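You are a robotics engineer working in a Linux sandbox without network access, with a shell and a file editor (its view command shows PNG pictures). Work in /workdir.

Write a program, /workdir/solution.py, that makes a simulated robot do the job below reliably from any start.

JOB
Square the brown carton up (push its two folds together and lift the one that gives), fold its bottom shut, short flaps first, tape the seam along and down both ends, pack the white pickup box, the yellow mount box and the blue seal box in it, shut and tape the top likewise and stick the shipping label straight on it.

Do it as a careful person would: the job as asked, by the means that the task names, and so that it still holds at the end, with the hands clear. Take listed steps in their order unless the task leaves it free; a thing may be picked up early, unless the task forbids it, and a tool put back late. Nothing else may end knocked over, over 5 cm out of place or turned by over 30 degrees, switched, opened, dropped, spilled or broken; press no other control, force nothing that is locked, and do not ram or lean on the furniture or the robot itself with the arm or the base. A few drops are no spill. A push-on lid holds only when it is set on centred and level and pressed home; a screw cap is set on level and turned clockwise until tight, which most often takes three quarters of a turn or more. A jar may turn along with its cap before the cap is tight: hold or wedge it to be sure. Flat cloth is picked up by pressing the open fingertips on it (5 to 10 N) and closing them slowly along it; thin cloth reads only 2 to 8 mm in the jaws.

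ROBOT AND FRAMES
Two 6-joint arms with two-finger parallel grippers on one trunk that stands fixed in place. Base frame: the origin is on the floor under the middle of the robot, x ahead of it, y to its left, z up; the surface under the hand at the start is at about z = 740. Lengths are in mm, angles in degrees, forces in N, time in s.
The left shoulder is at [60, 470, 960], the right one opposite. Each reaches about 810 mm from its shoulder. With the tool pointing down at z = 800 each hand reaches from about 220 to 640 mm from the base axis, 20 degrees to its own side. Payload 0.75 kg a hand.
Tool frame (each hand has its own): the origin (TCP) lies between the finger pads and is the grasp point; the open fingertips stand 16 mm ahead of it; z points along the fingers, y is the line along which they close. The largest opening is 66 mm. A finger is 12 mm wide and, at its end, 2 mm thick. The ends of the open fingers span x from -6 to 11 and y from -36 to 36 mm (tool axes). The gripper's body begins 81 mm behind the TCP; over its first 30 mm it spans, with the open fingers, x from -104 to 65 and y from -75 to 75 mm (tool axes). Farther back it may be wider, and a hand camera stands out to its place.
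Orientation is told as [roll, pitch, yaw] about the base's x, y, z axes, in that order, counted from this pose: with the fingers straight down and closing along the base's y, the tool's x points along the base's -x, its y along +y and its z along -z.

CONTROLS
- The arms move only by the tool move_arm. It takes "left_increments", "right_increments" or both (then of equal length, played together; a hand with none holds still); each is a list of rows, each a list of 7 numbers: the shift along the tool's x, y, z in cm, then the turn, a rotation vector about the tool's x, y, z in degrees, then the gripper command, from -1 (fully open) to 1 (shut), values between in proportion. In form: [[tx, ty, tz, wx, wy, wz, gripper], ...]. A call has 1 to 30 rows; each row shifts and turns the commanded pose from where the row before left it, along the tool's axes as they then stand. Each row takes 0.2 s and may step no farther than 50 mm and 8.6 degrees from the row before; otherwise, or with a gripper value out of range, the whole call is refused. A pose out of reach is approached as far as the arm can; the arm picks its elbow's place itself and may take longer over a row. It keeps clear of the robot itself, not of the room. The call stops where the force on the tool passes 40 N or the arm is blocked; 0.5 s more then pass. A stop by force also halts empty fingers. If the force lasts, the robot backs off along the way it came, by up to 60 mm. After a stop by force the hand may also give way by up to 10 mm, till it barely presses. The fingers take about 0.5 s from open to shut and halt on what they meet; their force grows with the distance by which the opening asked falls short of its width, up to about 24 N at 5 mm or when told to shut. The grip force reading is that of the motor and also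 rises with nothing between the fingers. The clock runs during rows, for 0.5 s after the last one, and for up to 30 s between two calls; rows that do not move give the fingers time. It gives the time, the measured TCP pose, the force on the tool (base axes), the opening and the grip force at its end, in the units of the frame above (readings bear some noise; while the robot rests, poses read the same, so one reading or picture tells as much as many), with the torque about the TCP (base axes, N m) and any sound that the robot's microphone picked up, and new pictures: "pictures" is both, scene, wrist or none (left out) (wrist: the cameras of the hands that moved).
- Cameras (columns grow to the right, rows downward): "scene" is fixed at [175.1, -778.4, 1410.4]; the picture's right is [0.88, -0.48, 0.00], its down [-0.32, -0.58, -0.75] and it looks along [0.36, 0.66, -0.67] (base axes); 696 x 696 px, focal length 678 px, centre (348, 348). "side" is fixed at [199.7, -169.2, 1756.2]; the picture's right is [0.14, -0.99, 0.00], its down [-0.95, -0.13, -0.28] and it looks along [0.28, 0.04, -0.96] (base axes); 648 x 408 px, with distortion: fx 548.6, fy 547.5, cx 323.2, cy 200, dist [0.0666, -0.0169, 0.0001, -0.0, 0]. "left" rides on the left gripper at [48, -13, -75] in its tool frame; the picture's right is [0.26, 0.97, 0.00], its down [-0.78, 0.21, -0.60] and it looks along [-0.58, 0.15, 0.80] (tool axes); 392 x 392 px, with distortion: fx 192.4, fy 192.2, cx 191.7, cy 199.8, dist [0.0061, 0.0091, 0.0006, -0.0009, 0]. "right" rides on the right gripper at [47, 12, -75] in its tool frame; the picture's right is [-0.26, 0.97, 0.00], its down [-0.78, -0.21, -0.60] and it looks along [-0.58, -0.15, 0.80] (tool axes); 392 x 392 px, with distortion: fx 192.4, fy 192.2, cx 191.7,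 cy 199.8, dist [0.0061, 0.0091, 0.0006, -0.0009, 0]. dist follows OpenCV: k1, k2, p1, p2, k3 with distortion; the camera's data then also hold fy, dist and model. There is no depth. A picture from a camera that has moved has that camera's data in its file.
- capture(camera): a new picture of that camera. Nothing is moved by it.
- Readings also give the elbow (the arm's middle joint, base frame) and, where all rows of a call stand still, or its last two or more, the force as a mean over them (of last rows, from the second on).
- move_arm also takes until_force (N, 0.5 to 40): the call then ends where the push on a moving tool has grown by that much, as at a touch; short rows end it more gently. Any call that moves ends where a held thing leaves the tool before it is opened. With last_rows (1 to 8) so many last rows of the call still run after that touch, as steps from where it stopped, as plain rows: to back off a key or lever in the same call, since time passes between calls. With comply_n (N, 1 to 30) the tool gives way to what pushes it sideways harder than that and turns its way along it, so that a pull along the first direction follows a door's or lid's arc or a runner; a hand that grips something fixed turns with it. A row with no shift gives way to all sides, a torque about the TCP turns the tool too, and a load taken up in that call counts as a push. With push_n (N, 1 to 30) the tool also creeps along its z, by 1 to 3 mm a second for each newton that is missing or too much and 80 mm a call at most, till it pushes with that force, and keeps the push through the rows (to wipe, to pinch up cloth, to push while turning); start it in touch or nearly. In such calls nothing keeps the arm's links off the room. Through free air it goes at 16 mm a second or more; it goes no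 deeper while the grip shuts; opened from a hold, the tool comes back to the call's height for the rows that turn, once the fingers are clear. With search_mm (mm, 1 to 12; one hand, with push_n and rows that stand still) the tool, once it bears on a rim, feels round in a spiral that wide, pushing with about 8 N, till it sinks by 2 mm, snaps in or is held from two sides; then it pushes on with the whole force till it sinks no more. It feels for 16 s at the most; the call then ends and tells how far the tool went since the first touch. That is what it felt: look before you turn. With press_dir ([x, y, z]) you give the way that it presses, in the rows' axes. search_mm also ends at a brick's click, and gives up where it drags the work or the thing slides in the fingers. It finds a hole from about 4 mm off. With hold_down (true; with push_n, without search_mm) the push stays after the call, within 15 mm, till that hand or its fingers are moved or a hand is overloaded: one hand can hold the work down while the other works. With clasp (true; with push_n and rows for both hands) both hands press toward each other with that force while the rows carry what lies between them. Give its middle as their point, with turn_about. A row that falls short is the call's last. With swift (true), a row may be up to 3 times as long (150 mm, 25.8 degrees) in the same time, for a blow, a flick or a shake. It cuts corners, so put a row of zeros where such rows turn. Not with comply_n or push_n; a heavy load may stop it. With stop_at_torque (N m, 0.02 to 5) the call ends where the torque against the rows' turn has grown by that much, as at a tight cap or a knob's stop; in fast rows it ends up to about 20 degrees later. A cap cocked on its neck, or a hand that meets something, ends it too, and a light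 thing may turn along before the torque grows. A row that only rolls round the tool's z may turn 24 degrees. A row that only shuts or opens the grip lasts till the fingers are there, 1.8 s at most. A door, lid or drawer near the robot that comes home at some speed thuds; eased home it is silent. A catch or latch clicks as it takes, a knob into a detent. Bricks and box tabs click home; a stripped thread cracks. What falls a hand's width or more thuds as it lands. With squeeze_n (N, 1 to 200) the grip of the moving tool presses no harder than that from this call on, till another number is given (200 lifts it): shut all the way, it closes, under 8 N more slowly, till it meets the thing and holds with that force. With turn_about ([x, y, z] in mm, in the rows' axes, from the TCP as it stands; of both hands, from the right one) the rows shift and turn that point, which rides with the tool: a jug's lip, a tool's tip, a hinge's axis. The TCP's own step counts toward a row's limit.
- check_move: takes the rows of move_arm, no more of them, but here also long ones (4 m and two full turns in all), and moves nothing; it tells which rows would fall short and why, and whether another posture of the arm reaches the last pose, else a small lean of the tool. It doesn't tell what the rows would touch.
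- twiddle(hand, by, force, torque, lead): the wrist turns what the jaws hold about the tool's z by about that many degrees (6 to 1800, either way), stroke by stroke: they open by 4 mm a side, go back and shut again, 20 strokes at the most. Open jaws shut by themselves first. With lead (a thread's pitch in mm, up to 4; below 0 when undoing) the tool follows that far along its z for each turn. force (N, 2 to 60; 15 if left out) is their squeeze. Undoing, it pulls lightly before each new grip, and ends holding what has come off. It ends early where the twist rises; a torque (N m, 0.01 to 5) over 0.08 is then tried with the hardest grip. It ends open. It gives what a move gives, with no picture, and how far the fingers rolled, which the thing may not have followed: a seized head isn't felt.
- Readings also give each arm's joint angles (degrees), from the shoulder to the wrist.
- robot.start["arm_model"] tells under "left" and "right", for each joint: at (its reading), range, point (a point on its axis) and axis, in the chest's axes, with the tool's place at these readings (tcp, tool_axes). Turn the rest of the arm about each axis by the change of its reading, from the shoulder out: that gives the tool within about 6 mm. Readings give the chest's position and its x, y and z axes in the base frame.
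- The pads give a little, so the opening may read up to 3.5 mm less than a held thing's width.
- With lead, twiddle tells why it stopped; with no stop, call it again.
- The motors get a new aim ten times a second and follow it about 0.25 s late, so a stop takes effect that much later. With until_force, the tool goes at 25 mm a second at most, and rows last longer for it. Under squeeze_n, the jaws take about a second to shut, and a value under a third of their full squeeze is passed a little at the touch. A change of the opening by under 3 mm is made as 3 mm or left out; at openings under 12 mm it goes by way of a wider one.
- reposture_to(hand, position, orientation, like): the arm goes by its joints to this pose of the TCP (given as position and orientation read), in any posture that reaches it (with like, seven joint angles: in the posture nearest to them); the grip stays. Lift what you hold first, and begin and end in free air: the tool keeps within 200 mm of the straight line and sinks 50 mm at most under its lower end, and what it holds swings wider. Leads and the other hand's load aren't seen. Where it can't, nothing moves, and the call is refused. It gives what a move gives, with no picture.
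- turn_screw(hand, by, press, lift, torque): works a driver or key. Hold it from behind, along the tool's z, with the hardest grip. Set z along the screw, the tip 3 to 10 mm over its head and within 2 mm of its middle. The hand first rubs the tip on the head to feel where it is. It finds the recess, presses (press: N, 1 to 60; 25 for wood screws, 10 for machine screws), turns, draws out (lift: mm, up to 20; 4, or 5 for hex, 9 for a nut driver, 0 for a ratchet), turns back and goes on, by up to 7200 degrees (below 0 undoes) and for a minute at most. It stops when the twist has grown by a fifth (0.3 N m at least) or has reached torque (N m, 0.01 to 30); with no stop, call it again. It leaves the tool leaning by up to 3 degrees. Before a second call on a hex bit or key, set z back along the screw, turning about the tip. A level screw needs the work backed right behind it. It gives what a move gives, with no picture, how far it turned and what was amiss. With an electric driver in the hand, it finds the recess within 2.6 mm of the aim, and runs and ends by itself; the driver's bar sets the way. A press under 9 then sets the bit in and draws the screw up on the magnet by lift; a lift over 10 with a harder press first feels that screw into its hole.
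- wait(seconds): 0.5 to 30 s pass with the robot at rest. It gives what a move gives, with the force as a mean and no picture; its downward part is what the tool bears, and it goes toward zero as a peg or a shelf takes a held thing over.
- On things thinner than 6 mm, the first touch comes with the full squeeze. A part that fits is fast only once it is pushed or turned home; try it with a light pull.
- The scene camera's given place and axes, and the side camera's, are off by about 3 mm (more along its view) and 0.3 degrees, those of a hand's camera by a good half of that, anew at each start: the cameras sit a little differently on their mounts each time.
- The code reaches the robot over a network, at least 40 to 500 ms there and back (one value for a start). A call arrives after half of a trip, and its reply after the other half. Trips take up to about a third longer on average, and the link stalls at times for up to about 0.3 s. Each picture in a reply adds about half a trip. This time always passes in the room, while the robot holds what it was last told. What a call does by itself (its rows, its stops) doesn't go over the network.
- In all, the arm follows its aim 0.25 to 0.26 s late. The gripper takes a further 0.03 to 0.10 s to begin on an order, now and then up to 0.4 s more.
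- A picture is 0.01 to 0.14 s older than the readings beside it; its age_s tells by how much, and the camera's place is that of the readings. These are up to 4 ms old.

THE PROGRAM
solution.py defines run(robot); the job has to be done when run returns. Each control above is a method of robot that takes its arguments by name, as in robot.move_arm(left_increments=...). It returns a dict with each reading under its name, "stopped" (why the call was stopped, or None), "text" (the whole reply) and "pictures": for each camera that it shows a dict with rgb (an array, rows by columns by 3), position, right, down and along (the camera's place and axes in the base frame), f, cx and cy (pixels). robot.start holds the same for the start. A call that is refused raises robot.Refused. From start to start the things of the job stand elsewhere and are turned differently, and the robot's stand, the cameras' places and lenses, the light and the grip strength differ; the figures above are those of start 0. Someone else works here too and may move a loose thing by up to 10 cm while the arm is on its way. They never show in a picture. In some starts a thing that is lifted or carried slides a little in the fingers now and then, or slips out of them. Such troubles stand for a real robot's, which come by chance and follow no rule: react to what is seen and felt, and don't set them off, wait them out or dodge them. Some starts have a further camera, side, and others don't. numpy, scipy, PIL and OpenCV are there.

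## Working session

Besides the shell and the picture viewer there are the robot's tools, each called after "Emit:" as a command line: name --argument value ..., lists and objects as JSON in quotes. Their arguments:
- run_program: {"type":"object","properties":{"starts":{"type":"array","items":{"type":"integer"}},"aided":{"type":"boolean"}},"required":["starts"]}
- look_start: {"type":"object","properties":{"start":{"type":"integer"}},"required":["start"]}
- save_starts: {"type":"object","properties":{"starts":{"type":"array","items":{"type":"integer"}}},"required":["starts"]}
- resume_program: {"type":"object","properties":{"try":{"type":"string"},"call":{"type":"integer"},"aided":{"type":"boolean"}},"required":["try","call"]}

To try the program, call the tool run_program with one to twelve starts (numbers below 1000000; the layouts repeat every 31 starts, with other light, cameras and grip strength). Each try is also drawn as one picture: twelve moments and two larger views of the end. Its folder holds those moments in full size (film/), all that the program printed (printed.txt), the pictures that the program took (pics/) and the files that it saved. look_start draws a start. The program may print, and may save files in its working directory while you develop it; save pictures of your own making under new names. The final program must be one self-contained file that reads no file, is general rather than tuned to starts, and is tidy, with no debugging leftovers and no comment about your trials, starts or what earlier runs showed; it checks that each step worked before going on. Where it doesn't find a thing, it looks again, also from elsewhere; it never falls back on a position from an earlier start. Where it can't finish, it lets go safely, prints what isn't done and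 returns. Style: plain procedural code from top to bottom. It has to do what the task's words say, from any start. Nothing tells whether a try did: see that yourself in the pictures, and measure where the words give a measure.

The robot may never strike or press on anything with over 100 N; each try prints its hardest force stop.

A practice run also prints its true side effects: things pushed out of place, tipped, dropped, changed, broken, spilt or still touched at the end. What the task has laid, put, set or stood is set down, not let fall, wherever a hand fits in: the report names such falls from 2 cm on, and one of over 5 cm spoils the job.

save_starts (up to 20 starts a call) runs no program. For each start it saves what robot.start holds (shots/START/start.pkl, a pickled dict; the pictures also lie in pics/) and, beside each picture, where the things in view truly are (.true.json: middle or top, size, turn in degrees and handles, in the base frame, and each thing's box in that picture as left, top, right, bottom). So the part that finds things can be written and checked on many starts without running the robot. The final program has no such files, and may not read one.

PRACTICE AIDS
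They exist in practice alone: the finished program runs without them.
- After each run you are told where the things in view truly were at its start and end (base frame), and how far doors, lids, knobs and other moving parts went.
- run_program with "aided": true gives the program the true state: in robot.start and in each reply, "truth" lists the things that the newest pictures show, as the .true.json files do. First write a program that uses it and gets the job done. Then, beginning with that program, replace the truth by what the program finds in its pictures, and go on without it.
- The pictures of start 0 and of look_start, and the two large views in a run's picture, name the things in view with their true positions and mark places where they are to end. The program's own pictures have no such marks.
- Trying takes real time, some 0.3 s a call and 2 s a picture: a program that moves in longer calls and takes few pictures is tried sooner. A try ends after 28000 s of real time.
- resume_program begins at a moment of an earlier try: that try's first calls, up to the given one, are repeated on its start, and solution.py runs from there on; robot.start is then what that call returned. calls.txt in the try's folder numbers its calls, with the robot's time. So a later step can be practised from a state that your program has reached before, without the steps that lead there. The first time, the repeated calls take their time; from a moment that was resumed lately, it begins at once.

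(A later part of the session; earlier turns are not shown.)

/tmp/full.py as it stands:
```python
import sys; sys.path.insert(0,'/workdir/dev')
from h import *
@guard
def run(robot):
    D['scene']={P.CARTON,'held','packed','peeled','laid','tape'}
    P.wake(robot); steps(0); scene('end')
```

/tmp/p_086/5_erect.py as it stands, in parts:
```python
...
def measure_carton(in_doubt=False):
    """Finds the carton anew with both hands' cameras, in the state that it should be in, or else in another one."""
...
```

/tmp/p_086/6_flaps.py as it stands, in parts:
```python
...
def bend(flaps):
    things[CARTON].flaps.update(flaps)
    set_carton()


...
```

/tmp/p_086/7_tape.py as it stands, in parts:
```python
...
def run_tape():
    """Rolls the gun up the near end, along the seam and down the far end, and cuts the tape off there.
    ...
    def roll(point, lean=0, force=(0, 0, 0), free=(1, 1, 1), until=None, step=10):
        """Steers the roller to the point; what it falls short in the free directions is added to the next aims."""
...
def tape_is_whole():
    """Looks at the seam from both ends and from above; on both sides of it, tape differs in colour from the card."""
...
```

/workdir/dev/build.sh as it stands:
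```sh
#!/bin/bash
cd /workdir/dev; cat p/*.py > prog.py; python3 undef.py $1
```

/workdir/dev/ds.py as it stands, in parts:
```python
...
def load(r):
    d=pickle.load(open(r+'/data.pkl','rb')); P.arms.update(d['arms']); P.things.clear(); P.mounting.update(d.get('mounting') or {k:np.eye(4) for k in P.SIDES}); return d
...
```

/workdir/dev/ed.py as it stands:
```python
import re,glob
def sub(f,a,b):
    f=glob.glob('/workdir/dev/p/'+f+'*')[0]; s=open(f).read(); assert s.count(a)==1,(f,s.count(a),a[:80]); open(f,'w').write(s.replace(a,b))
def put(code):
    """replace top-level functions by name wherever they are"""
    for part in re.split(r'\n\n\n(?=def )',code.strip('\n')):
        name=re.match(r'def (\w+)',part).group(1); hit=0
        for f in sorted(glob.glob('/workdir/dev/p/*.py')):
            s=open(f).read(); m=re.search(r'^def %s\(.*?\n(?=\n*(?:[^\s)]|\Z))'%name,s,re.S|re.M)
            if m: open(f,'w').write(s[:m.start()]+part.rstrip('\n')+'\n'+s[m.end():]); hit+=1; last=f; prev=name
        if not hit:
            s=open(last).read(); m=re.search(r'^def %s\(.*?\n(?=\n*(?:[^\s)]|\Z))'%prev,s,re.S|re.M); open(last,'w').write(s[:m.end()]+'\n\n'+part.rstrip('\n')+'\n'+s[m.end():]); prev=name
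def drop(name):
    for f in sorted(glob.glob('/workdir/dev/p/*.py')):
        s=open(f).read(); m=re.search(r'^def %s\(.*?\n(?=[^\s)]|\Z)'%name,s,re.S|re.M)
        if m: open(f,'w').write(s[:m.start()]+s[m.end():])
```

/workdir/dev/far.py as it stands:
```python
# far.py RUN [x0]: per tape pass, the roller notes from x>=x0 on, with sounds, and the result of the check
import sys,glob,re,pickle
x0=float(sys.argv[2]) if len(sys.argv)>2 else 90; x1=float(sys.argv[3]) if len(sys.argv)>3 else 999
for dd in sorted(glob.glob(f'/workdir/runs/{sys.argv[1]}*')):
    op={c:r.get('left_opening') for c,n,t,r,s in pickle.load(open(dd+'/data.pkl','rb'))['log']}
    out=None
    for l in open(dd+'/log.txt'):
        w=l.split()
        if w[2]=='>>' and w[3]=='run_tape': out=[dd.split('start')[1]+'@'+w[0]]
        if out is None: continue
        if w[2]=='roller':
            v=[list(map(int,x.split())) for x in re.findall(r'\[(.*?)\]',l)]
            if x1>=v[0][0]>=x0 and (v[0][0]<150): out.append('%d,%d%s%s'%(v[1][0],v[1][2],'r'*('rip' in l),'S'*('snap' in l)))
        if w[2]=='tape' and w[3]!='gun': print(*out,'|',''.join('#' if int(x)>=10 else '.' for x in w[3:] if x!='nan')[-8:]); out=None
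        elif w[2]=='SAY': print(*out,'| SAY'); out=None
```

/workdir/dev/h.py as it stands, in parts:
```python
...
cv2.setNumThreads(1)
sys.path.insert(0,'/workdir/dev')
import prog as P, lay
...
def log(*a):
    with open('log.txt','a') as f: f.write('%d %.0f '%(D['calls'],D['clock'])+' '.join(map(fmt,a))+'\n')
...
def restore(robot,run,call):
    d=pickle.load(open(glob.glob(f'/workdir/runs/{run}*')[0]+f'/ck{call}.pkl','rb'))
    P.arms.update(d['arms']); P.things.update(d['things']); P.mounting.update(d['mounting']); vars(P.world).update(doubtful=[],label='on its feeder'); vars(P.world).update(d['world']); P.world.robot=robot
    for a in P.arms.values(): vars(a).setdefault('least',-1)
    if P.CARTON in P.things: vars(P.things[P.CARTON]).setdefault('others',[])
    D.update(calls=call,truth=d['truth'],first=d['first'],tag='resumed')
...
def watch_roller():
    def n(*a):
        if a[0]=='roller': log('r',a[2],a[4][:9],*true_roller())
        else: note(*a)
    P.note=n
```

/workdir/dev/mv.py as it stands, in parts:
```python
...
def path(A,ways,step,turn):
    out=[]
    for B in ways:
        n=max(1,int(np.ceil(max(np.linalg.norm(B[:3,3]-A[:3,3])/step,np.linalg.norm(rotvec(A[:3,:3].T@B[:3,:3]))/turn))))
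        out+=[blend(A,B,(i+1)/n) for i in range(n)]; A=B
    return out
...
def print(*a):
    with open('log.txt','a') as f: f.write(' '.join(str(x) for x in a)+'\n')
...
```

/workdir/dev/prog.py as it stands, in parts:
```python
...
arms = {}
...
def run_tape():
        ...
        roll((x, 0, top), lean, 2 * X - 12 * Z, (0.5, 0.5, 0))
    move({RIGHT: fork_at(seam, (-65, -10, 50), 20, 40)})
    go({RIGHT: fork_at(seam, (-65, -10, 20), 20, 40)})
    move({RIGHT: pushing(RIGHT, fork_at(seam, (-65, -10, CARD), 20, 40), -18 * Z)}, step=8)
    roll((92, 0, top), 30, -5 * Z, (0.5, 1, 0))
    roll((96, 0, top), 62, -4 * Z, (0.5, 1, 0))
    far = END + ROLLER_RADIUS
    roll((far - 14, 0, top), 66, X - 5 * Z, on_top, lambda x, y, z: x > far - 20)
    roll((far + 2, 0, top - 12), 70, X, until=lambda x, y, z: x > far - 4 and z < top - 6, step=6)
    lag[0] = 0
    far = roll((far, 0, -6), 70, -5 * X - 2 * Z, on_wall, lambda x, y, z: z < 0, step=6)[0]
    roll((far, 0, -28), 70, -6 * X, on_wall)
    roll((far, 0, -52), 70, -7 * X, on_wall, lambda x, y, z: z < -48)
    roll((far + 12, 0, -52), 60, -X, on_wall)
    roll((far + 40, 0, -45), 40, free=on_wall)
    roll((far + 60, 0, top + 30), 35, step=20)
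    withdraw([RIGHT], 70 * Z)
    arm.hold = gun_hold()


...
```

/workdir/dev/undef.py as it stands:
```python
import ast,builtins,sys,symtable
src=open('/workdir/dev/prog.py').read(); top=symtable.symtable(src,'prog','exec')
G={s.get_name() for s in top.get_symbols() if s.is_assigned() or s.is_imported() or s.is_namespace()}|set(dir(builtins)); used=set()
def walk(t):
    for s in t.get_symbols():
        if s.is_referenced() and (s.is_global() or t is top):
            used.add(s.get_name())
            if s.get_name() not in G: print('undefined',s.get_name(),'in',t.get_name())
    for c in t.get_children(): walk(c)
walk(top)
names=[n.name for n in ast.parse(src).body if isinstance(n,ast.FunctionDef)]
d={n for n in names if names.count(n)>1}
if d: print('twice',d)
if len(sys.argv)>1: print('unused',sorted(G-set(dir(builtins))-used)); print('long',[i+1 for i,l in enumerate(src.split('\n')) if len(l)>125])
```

View /tmp/a.png

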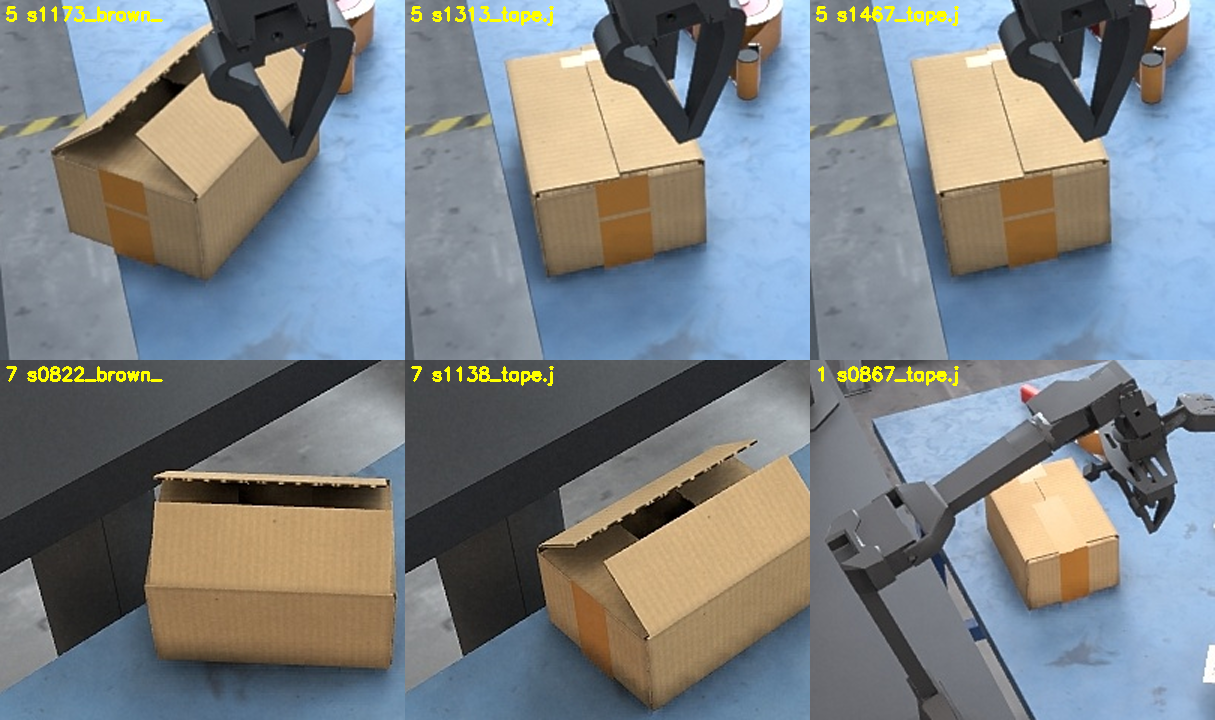

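```bash
cd /workdir/dev; cat > /tmp/e.py <<'E'
from ed import *
sub('7_','''    roll((far + 2, 0, top - 12), 70, X, until=lambda x, y, z: x > far - 4 and z < top - 6, step=6)
    lag[0] = 0
    far = roll((far, 0, -6), 70, -5 * X - 2 * Z, on_wall, lambda x, y, z: z < 0, step=6)[0]
    roll((far, 0, -28), 70, -6 * X, on_wall)
''','''    for out in (3, 8, 12, 16):
        if roll((far + out, 0, max(-12, 12 - 3 * out)), 70, -Z, (1, 1, 0), step=6)[2] < -3:
            break
    lag[0] = 0
    far = roll((far, 0, -12), 70, -5 * X, on_wall, step=6)[0]
    roll((far, 0, -30), 70, -6 * X, on_wall)
''')
E
PYTHONPATH=. python3 /tmp/e.py; ./build.sh; cd ..; cat > solution.py <<'E'
import sys; sys.path.insert(0,'/workdir/dev')
from h import *
@guard
def run(robot):
    restore(robot,'086_start5',1089); watch_roller()
    P.run_tape(); P.bend(dict.fromkeys(P.SHORT_FLAPS, 90.0)); P.put(P.LEFT,P.arms[P.LEFT].origin); P.measure_carton()
    log(P.tape_is_whole())
E
```

```text
(no output)
```

Emit:
resume_program --try "086_start5" --call 1089 --aided true

```text
start 5: the program ran to its end; ended at 2540 s after 160 calls; force stops 0; side effects: none; picture: runs/087_start5/film.png
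truly, at the start (base frame, mm): white pickup box middle [364.0, -401.0, 757.0], turned 100.0 degrees; brown carton inside top [415.0, -75.0, 818.0], turned -90.0 degrees; yellow mount box middle [383.0, 258.0, 760.0], turned -71.0 degrees; blue seal box middle [341.0, 111.0, 755.0], turned -126.0 degrees; shipping label middle [490.0, -450.0, 815.0], turned -90.0 degrees; brown carton left bottom flap middle [375.0, -40.0, 748.0], turned to 0.0 degrees (shut 90.0, open 0.0); brown carton back bottom flap middle [371.0, -225.0, 751.0], turned to 0.0 degrees (shut 90.0, open 0.0); brown carton front bottom flap middle [371.0, -75.0, 742.0], turned to 0.0 degrees (shut 90.0, open 0.0); brown carton right bottom flap middle [375.0, -260.0, 744.0], turned to -0.0 degrees (shut 90.0, open 0.0); brown carton left wall middle [460.0, -40.0, 748.0], turned to 2.0 degrees (shut 90.0, open 0.0); brown carton back wall middle [460.0, -225.0, 751.0], turned to 178.0 degrees (shut 90.0, open 0.0); brown carton right wall middle [460.0, -260.0, 744.0], turned to 2.0 degrees (shut 90.0, open 0.0); red tape gun middle [524.0, 231.0, 769.0], turned -80.0 degrees; brown carton left top flap middle [545.0, -40.0, 748.0], turned to 0.0 degrees (shut 90.0, open 0.0); brown carton back top flap middle [549.0, -225.0, 751.0], turned to 0.0 degrees (shut 90.0, open 0.0); brown carton right top flap middle [545.0, -260.0, 744.0], turned to -0.0 degrees (shut 90.0, open 0.0)
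truly, at the end (base frame, mm): brown carton middle [454.0, 2.0, 792.0], turned -92.0 degrees; white pickup box middle [341.0, -38.0, 764.0], turned 89.0 degrees; yellow mount box middle [406.0, -47.0, 767.0], turned 87.0 degrees; blue seal box middle [379.0, 58.0, 762.0], turned -91.0 degrees; shipping label middle [490.0, -450.0, 815.0], turned -90.0 degrees; label feeder middle [516.0, -450.0, 777.0], turned -90.0 degrees
truly, parts that move: brown carton left bottom flap turns from 90 (shut) to 0 (open) degrees: 0 at the start, -0.5 to 101.9 on the way, 89.7 at the end; brown carton back bottom flap turns from 90 (shut) to 0 (open) degrees: 0 at the start, 0 to 90.3 on the way, 90 at the end; brown carton front bottom flap turns from 90 (shut) to 0 (open) degrees: 0 at the start, -3.9 to 90.3 on the way, 90 at the end; brown carton right bottom flap turns from 90 (shut) to 0 (open) degrees: -0 at the start, -0.2 to 100.2 on the way, 89.7 at the end; brown carton left wall turns from 90 (shut) to 0 (open) degrees: 2 at the start, 2 to 135 on the way, 87.5 at the end; brown carton back wall turns from 90 (shut) to 0 (open) degrees: 178 at the start, 45 to 178 on the way, 92.5 at the end; brown carton right wall turns from 90 (shut) to 0 (open) degrees: 2 at the start, 2 to 135 on the way, 87.5 at the end; brown carton left top flap turns from 90 (shut) to 0 (open) degrees: 0 at the start, -0.3 to 99.9 on the way, 88.7 at the end
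```

```bash
cd /workdir; W=130 dev/l 087 ' r |ERROR|SAY| tape [0-9]' 50
```

```text
== 087_start5
1109 2314 r [-51 165 -42]  TRUE [-46 116 -40] l-2 tilt 104 o21.8 K [-1 -4]
1111 2317 r [-48 112 -47]  TRUE [-43 103 -50] l-2 tilt 91 o21.8 K [-1 -4]
1113 2319 r [-49 110 -46]  TRUE [-44 103 -48] l-2 tilt 91 o21.8 K [-1 -4]
1115 2321 r [-103 119 -41]  TRUE [-98 114 -43] l-3 tilt 91 o21.8 K [-1 -4]
1117 2324 r [-156 108 -34]  TRUE [-139 76 -32] l-7 tilt 99 o22.4 K [-1 -4]
1119 2327 r [-173 6 -33]  TRUE [-163 -24 -35] l2 tilt 97 o22.1 K [-1 -4]
1121 2329 r [-147 5 -62]  TRUE [-139 -26 -65] l2 tilt 97 o22.1 K [-1 -4]
1123 2330 r [-142 2 -58]  TRUE [-133 -26 -62] l2 tilt 96 o22.1 K [-1 -4]
1125 2333 r [-123 -5 -51]  TRUE [-123 -34 -56] l5 tilt 97 o22.1 K [-1 -4]
1127 2334 r [-123 -0 -33]  TRUE [-122 -35 -37] l7 tilt 99 o22.8 K [-1 -4]
1129 2336 r [-125 -2 -10]  TRUE [-123 -38 -15] l8 tilt 99 o23.1 K [-1 -4]
1131 2339 r [-125 -5 -37]  TRUE [-122 -41 -42] l8 tilt 100 o23.1 K [-1 -4]
1133 2340 r [-128 2 -40]  TRUE [-122 -34 -45] l8 tilt 99 o23.4 K [-1 -4]
1135 2342 r [-127 2 -34]  TRUE [-120 -34 -39] l7 tilt 99 o23.4 K [-1 -4]
1137 2344 r [-132 -2 -8]  TRUE [-121 -36 -13] l8 tilt 97 o24.1 K [-1 -4]
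1139 2346 r [-124 -2 -38]  TRUE [-121 -40 -43] l8 tilt 100 o23.1 K [-1 -5]
1141 2348 r [-128 1 -38]  TRUE [-123 -37 -44] l9 tilt 99 o23.8 K [-1 -5]
1143 2349 r [-132 0 -34]  TRUE [-119 -38 -39] l8 tilt 99 o24.1 K [-1 -5]
1145 2351 r [-138 -1 -9]  TRUE [-121 -38 -16] l9 tilt 97 o24.8 K [-1 -5]
1147 2355 r [-112 4 27]  TRUE [-108 -36 21] l-0 tilt 101 o21.8 K [-1 -5]
1149 2356 r [-105 4 23]  TRUE [-101 -34 16] l-1 tilt 101 o21.8 K [-1 -5]
1151 2358 r [-109 -1 21]  TRUE [-96 -38 16] l-3 tilt 101 o22.1 K [-1 -5]
1153 2360 r [-94 -0 20]  TRUE [-79 -41 17] l-4 tilt 102 o22.1 K [-1 -5]
1157 2366 r [-14 -0 21]  TRUE [3 -45 17] l-1 tilt 103 o22.1 K [-1 -5]
1159 2370 r [42 0 22]  TRUE [57 -48 17] l5 tilt 103 o22.1 K [-1 -5]
1161 2372 r [99 -0 21]  TRUE [103 -47 16] l11 tilt 103 o21.8 K [-1 -5]
1167 2380 r [94 2 21]  TRUE [95 -47 15] l26 tilt 101 o21.8 K [-1 -5]
1169 2384 r [89 2 17]  TRUE [86 -44 10] l59 tilt 96 o21.8 K [-1 -5]
1171 2386 r [111 1 16]  TRUE [105 -44 11] l63 tilt 96 o21.8 K [-1 -5]
1173 2388 r [120 -3 14]  TRUE [113 -48 10] l70 tilt 94 o21.8 K [-1 -5]
1175 2390 r [140 -2 -2]  TRUE [132 -44 -19] l66 tilt 95 o22.1 K [-1 -5]
1177 2392 r [136 1 -10]  TRUE [131 -43 -20] l66 tilt 95 o21.8 K [-1 -5]
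1179 2394 r [140 2 -39]  TRUE [132 -43 -43] l61 tilt 96 o23.8 K [-1 -5]
1181 2396 r [141 -2 -39]  TRUE [132 -44 -43] l61 tilt 96 o23.8 K [-1 -5]
1183 2398 r [141 1 -53]  TRUE [130 -41 -57] l61 tilt 96 o23.8 K [-1 -5]
1185 2400 r [165 2 -58]  TRUE [157 -43 -63] l52 tilt 97 o23.8 K [-1 -5]
1187 2403 r [179 -2 -26]  TRUE [200 -47 -45] l31 tilt 101 o23.8 K [-1 -5]
1189 2405 r [200 2 56]  TRUE [223 -43 39] l26 tilt 100 o23.8 K [-1 -5]
1249 2539 tape 78 92 34 30 39 46 33 246 293 345 302 290 317 304 317 25 31 30 22 73 69 2 1 2 1 1 1 4 6
```

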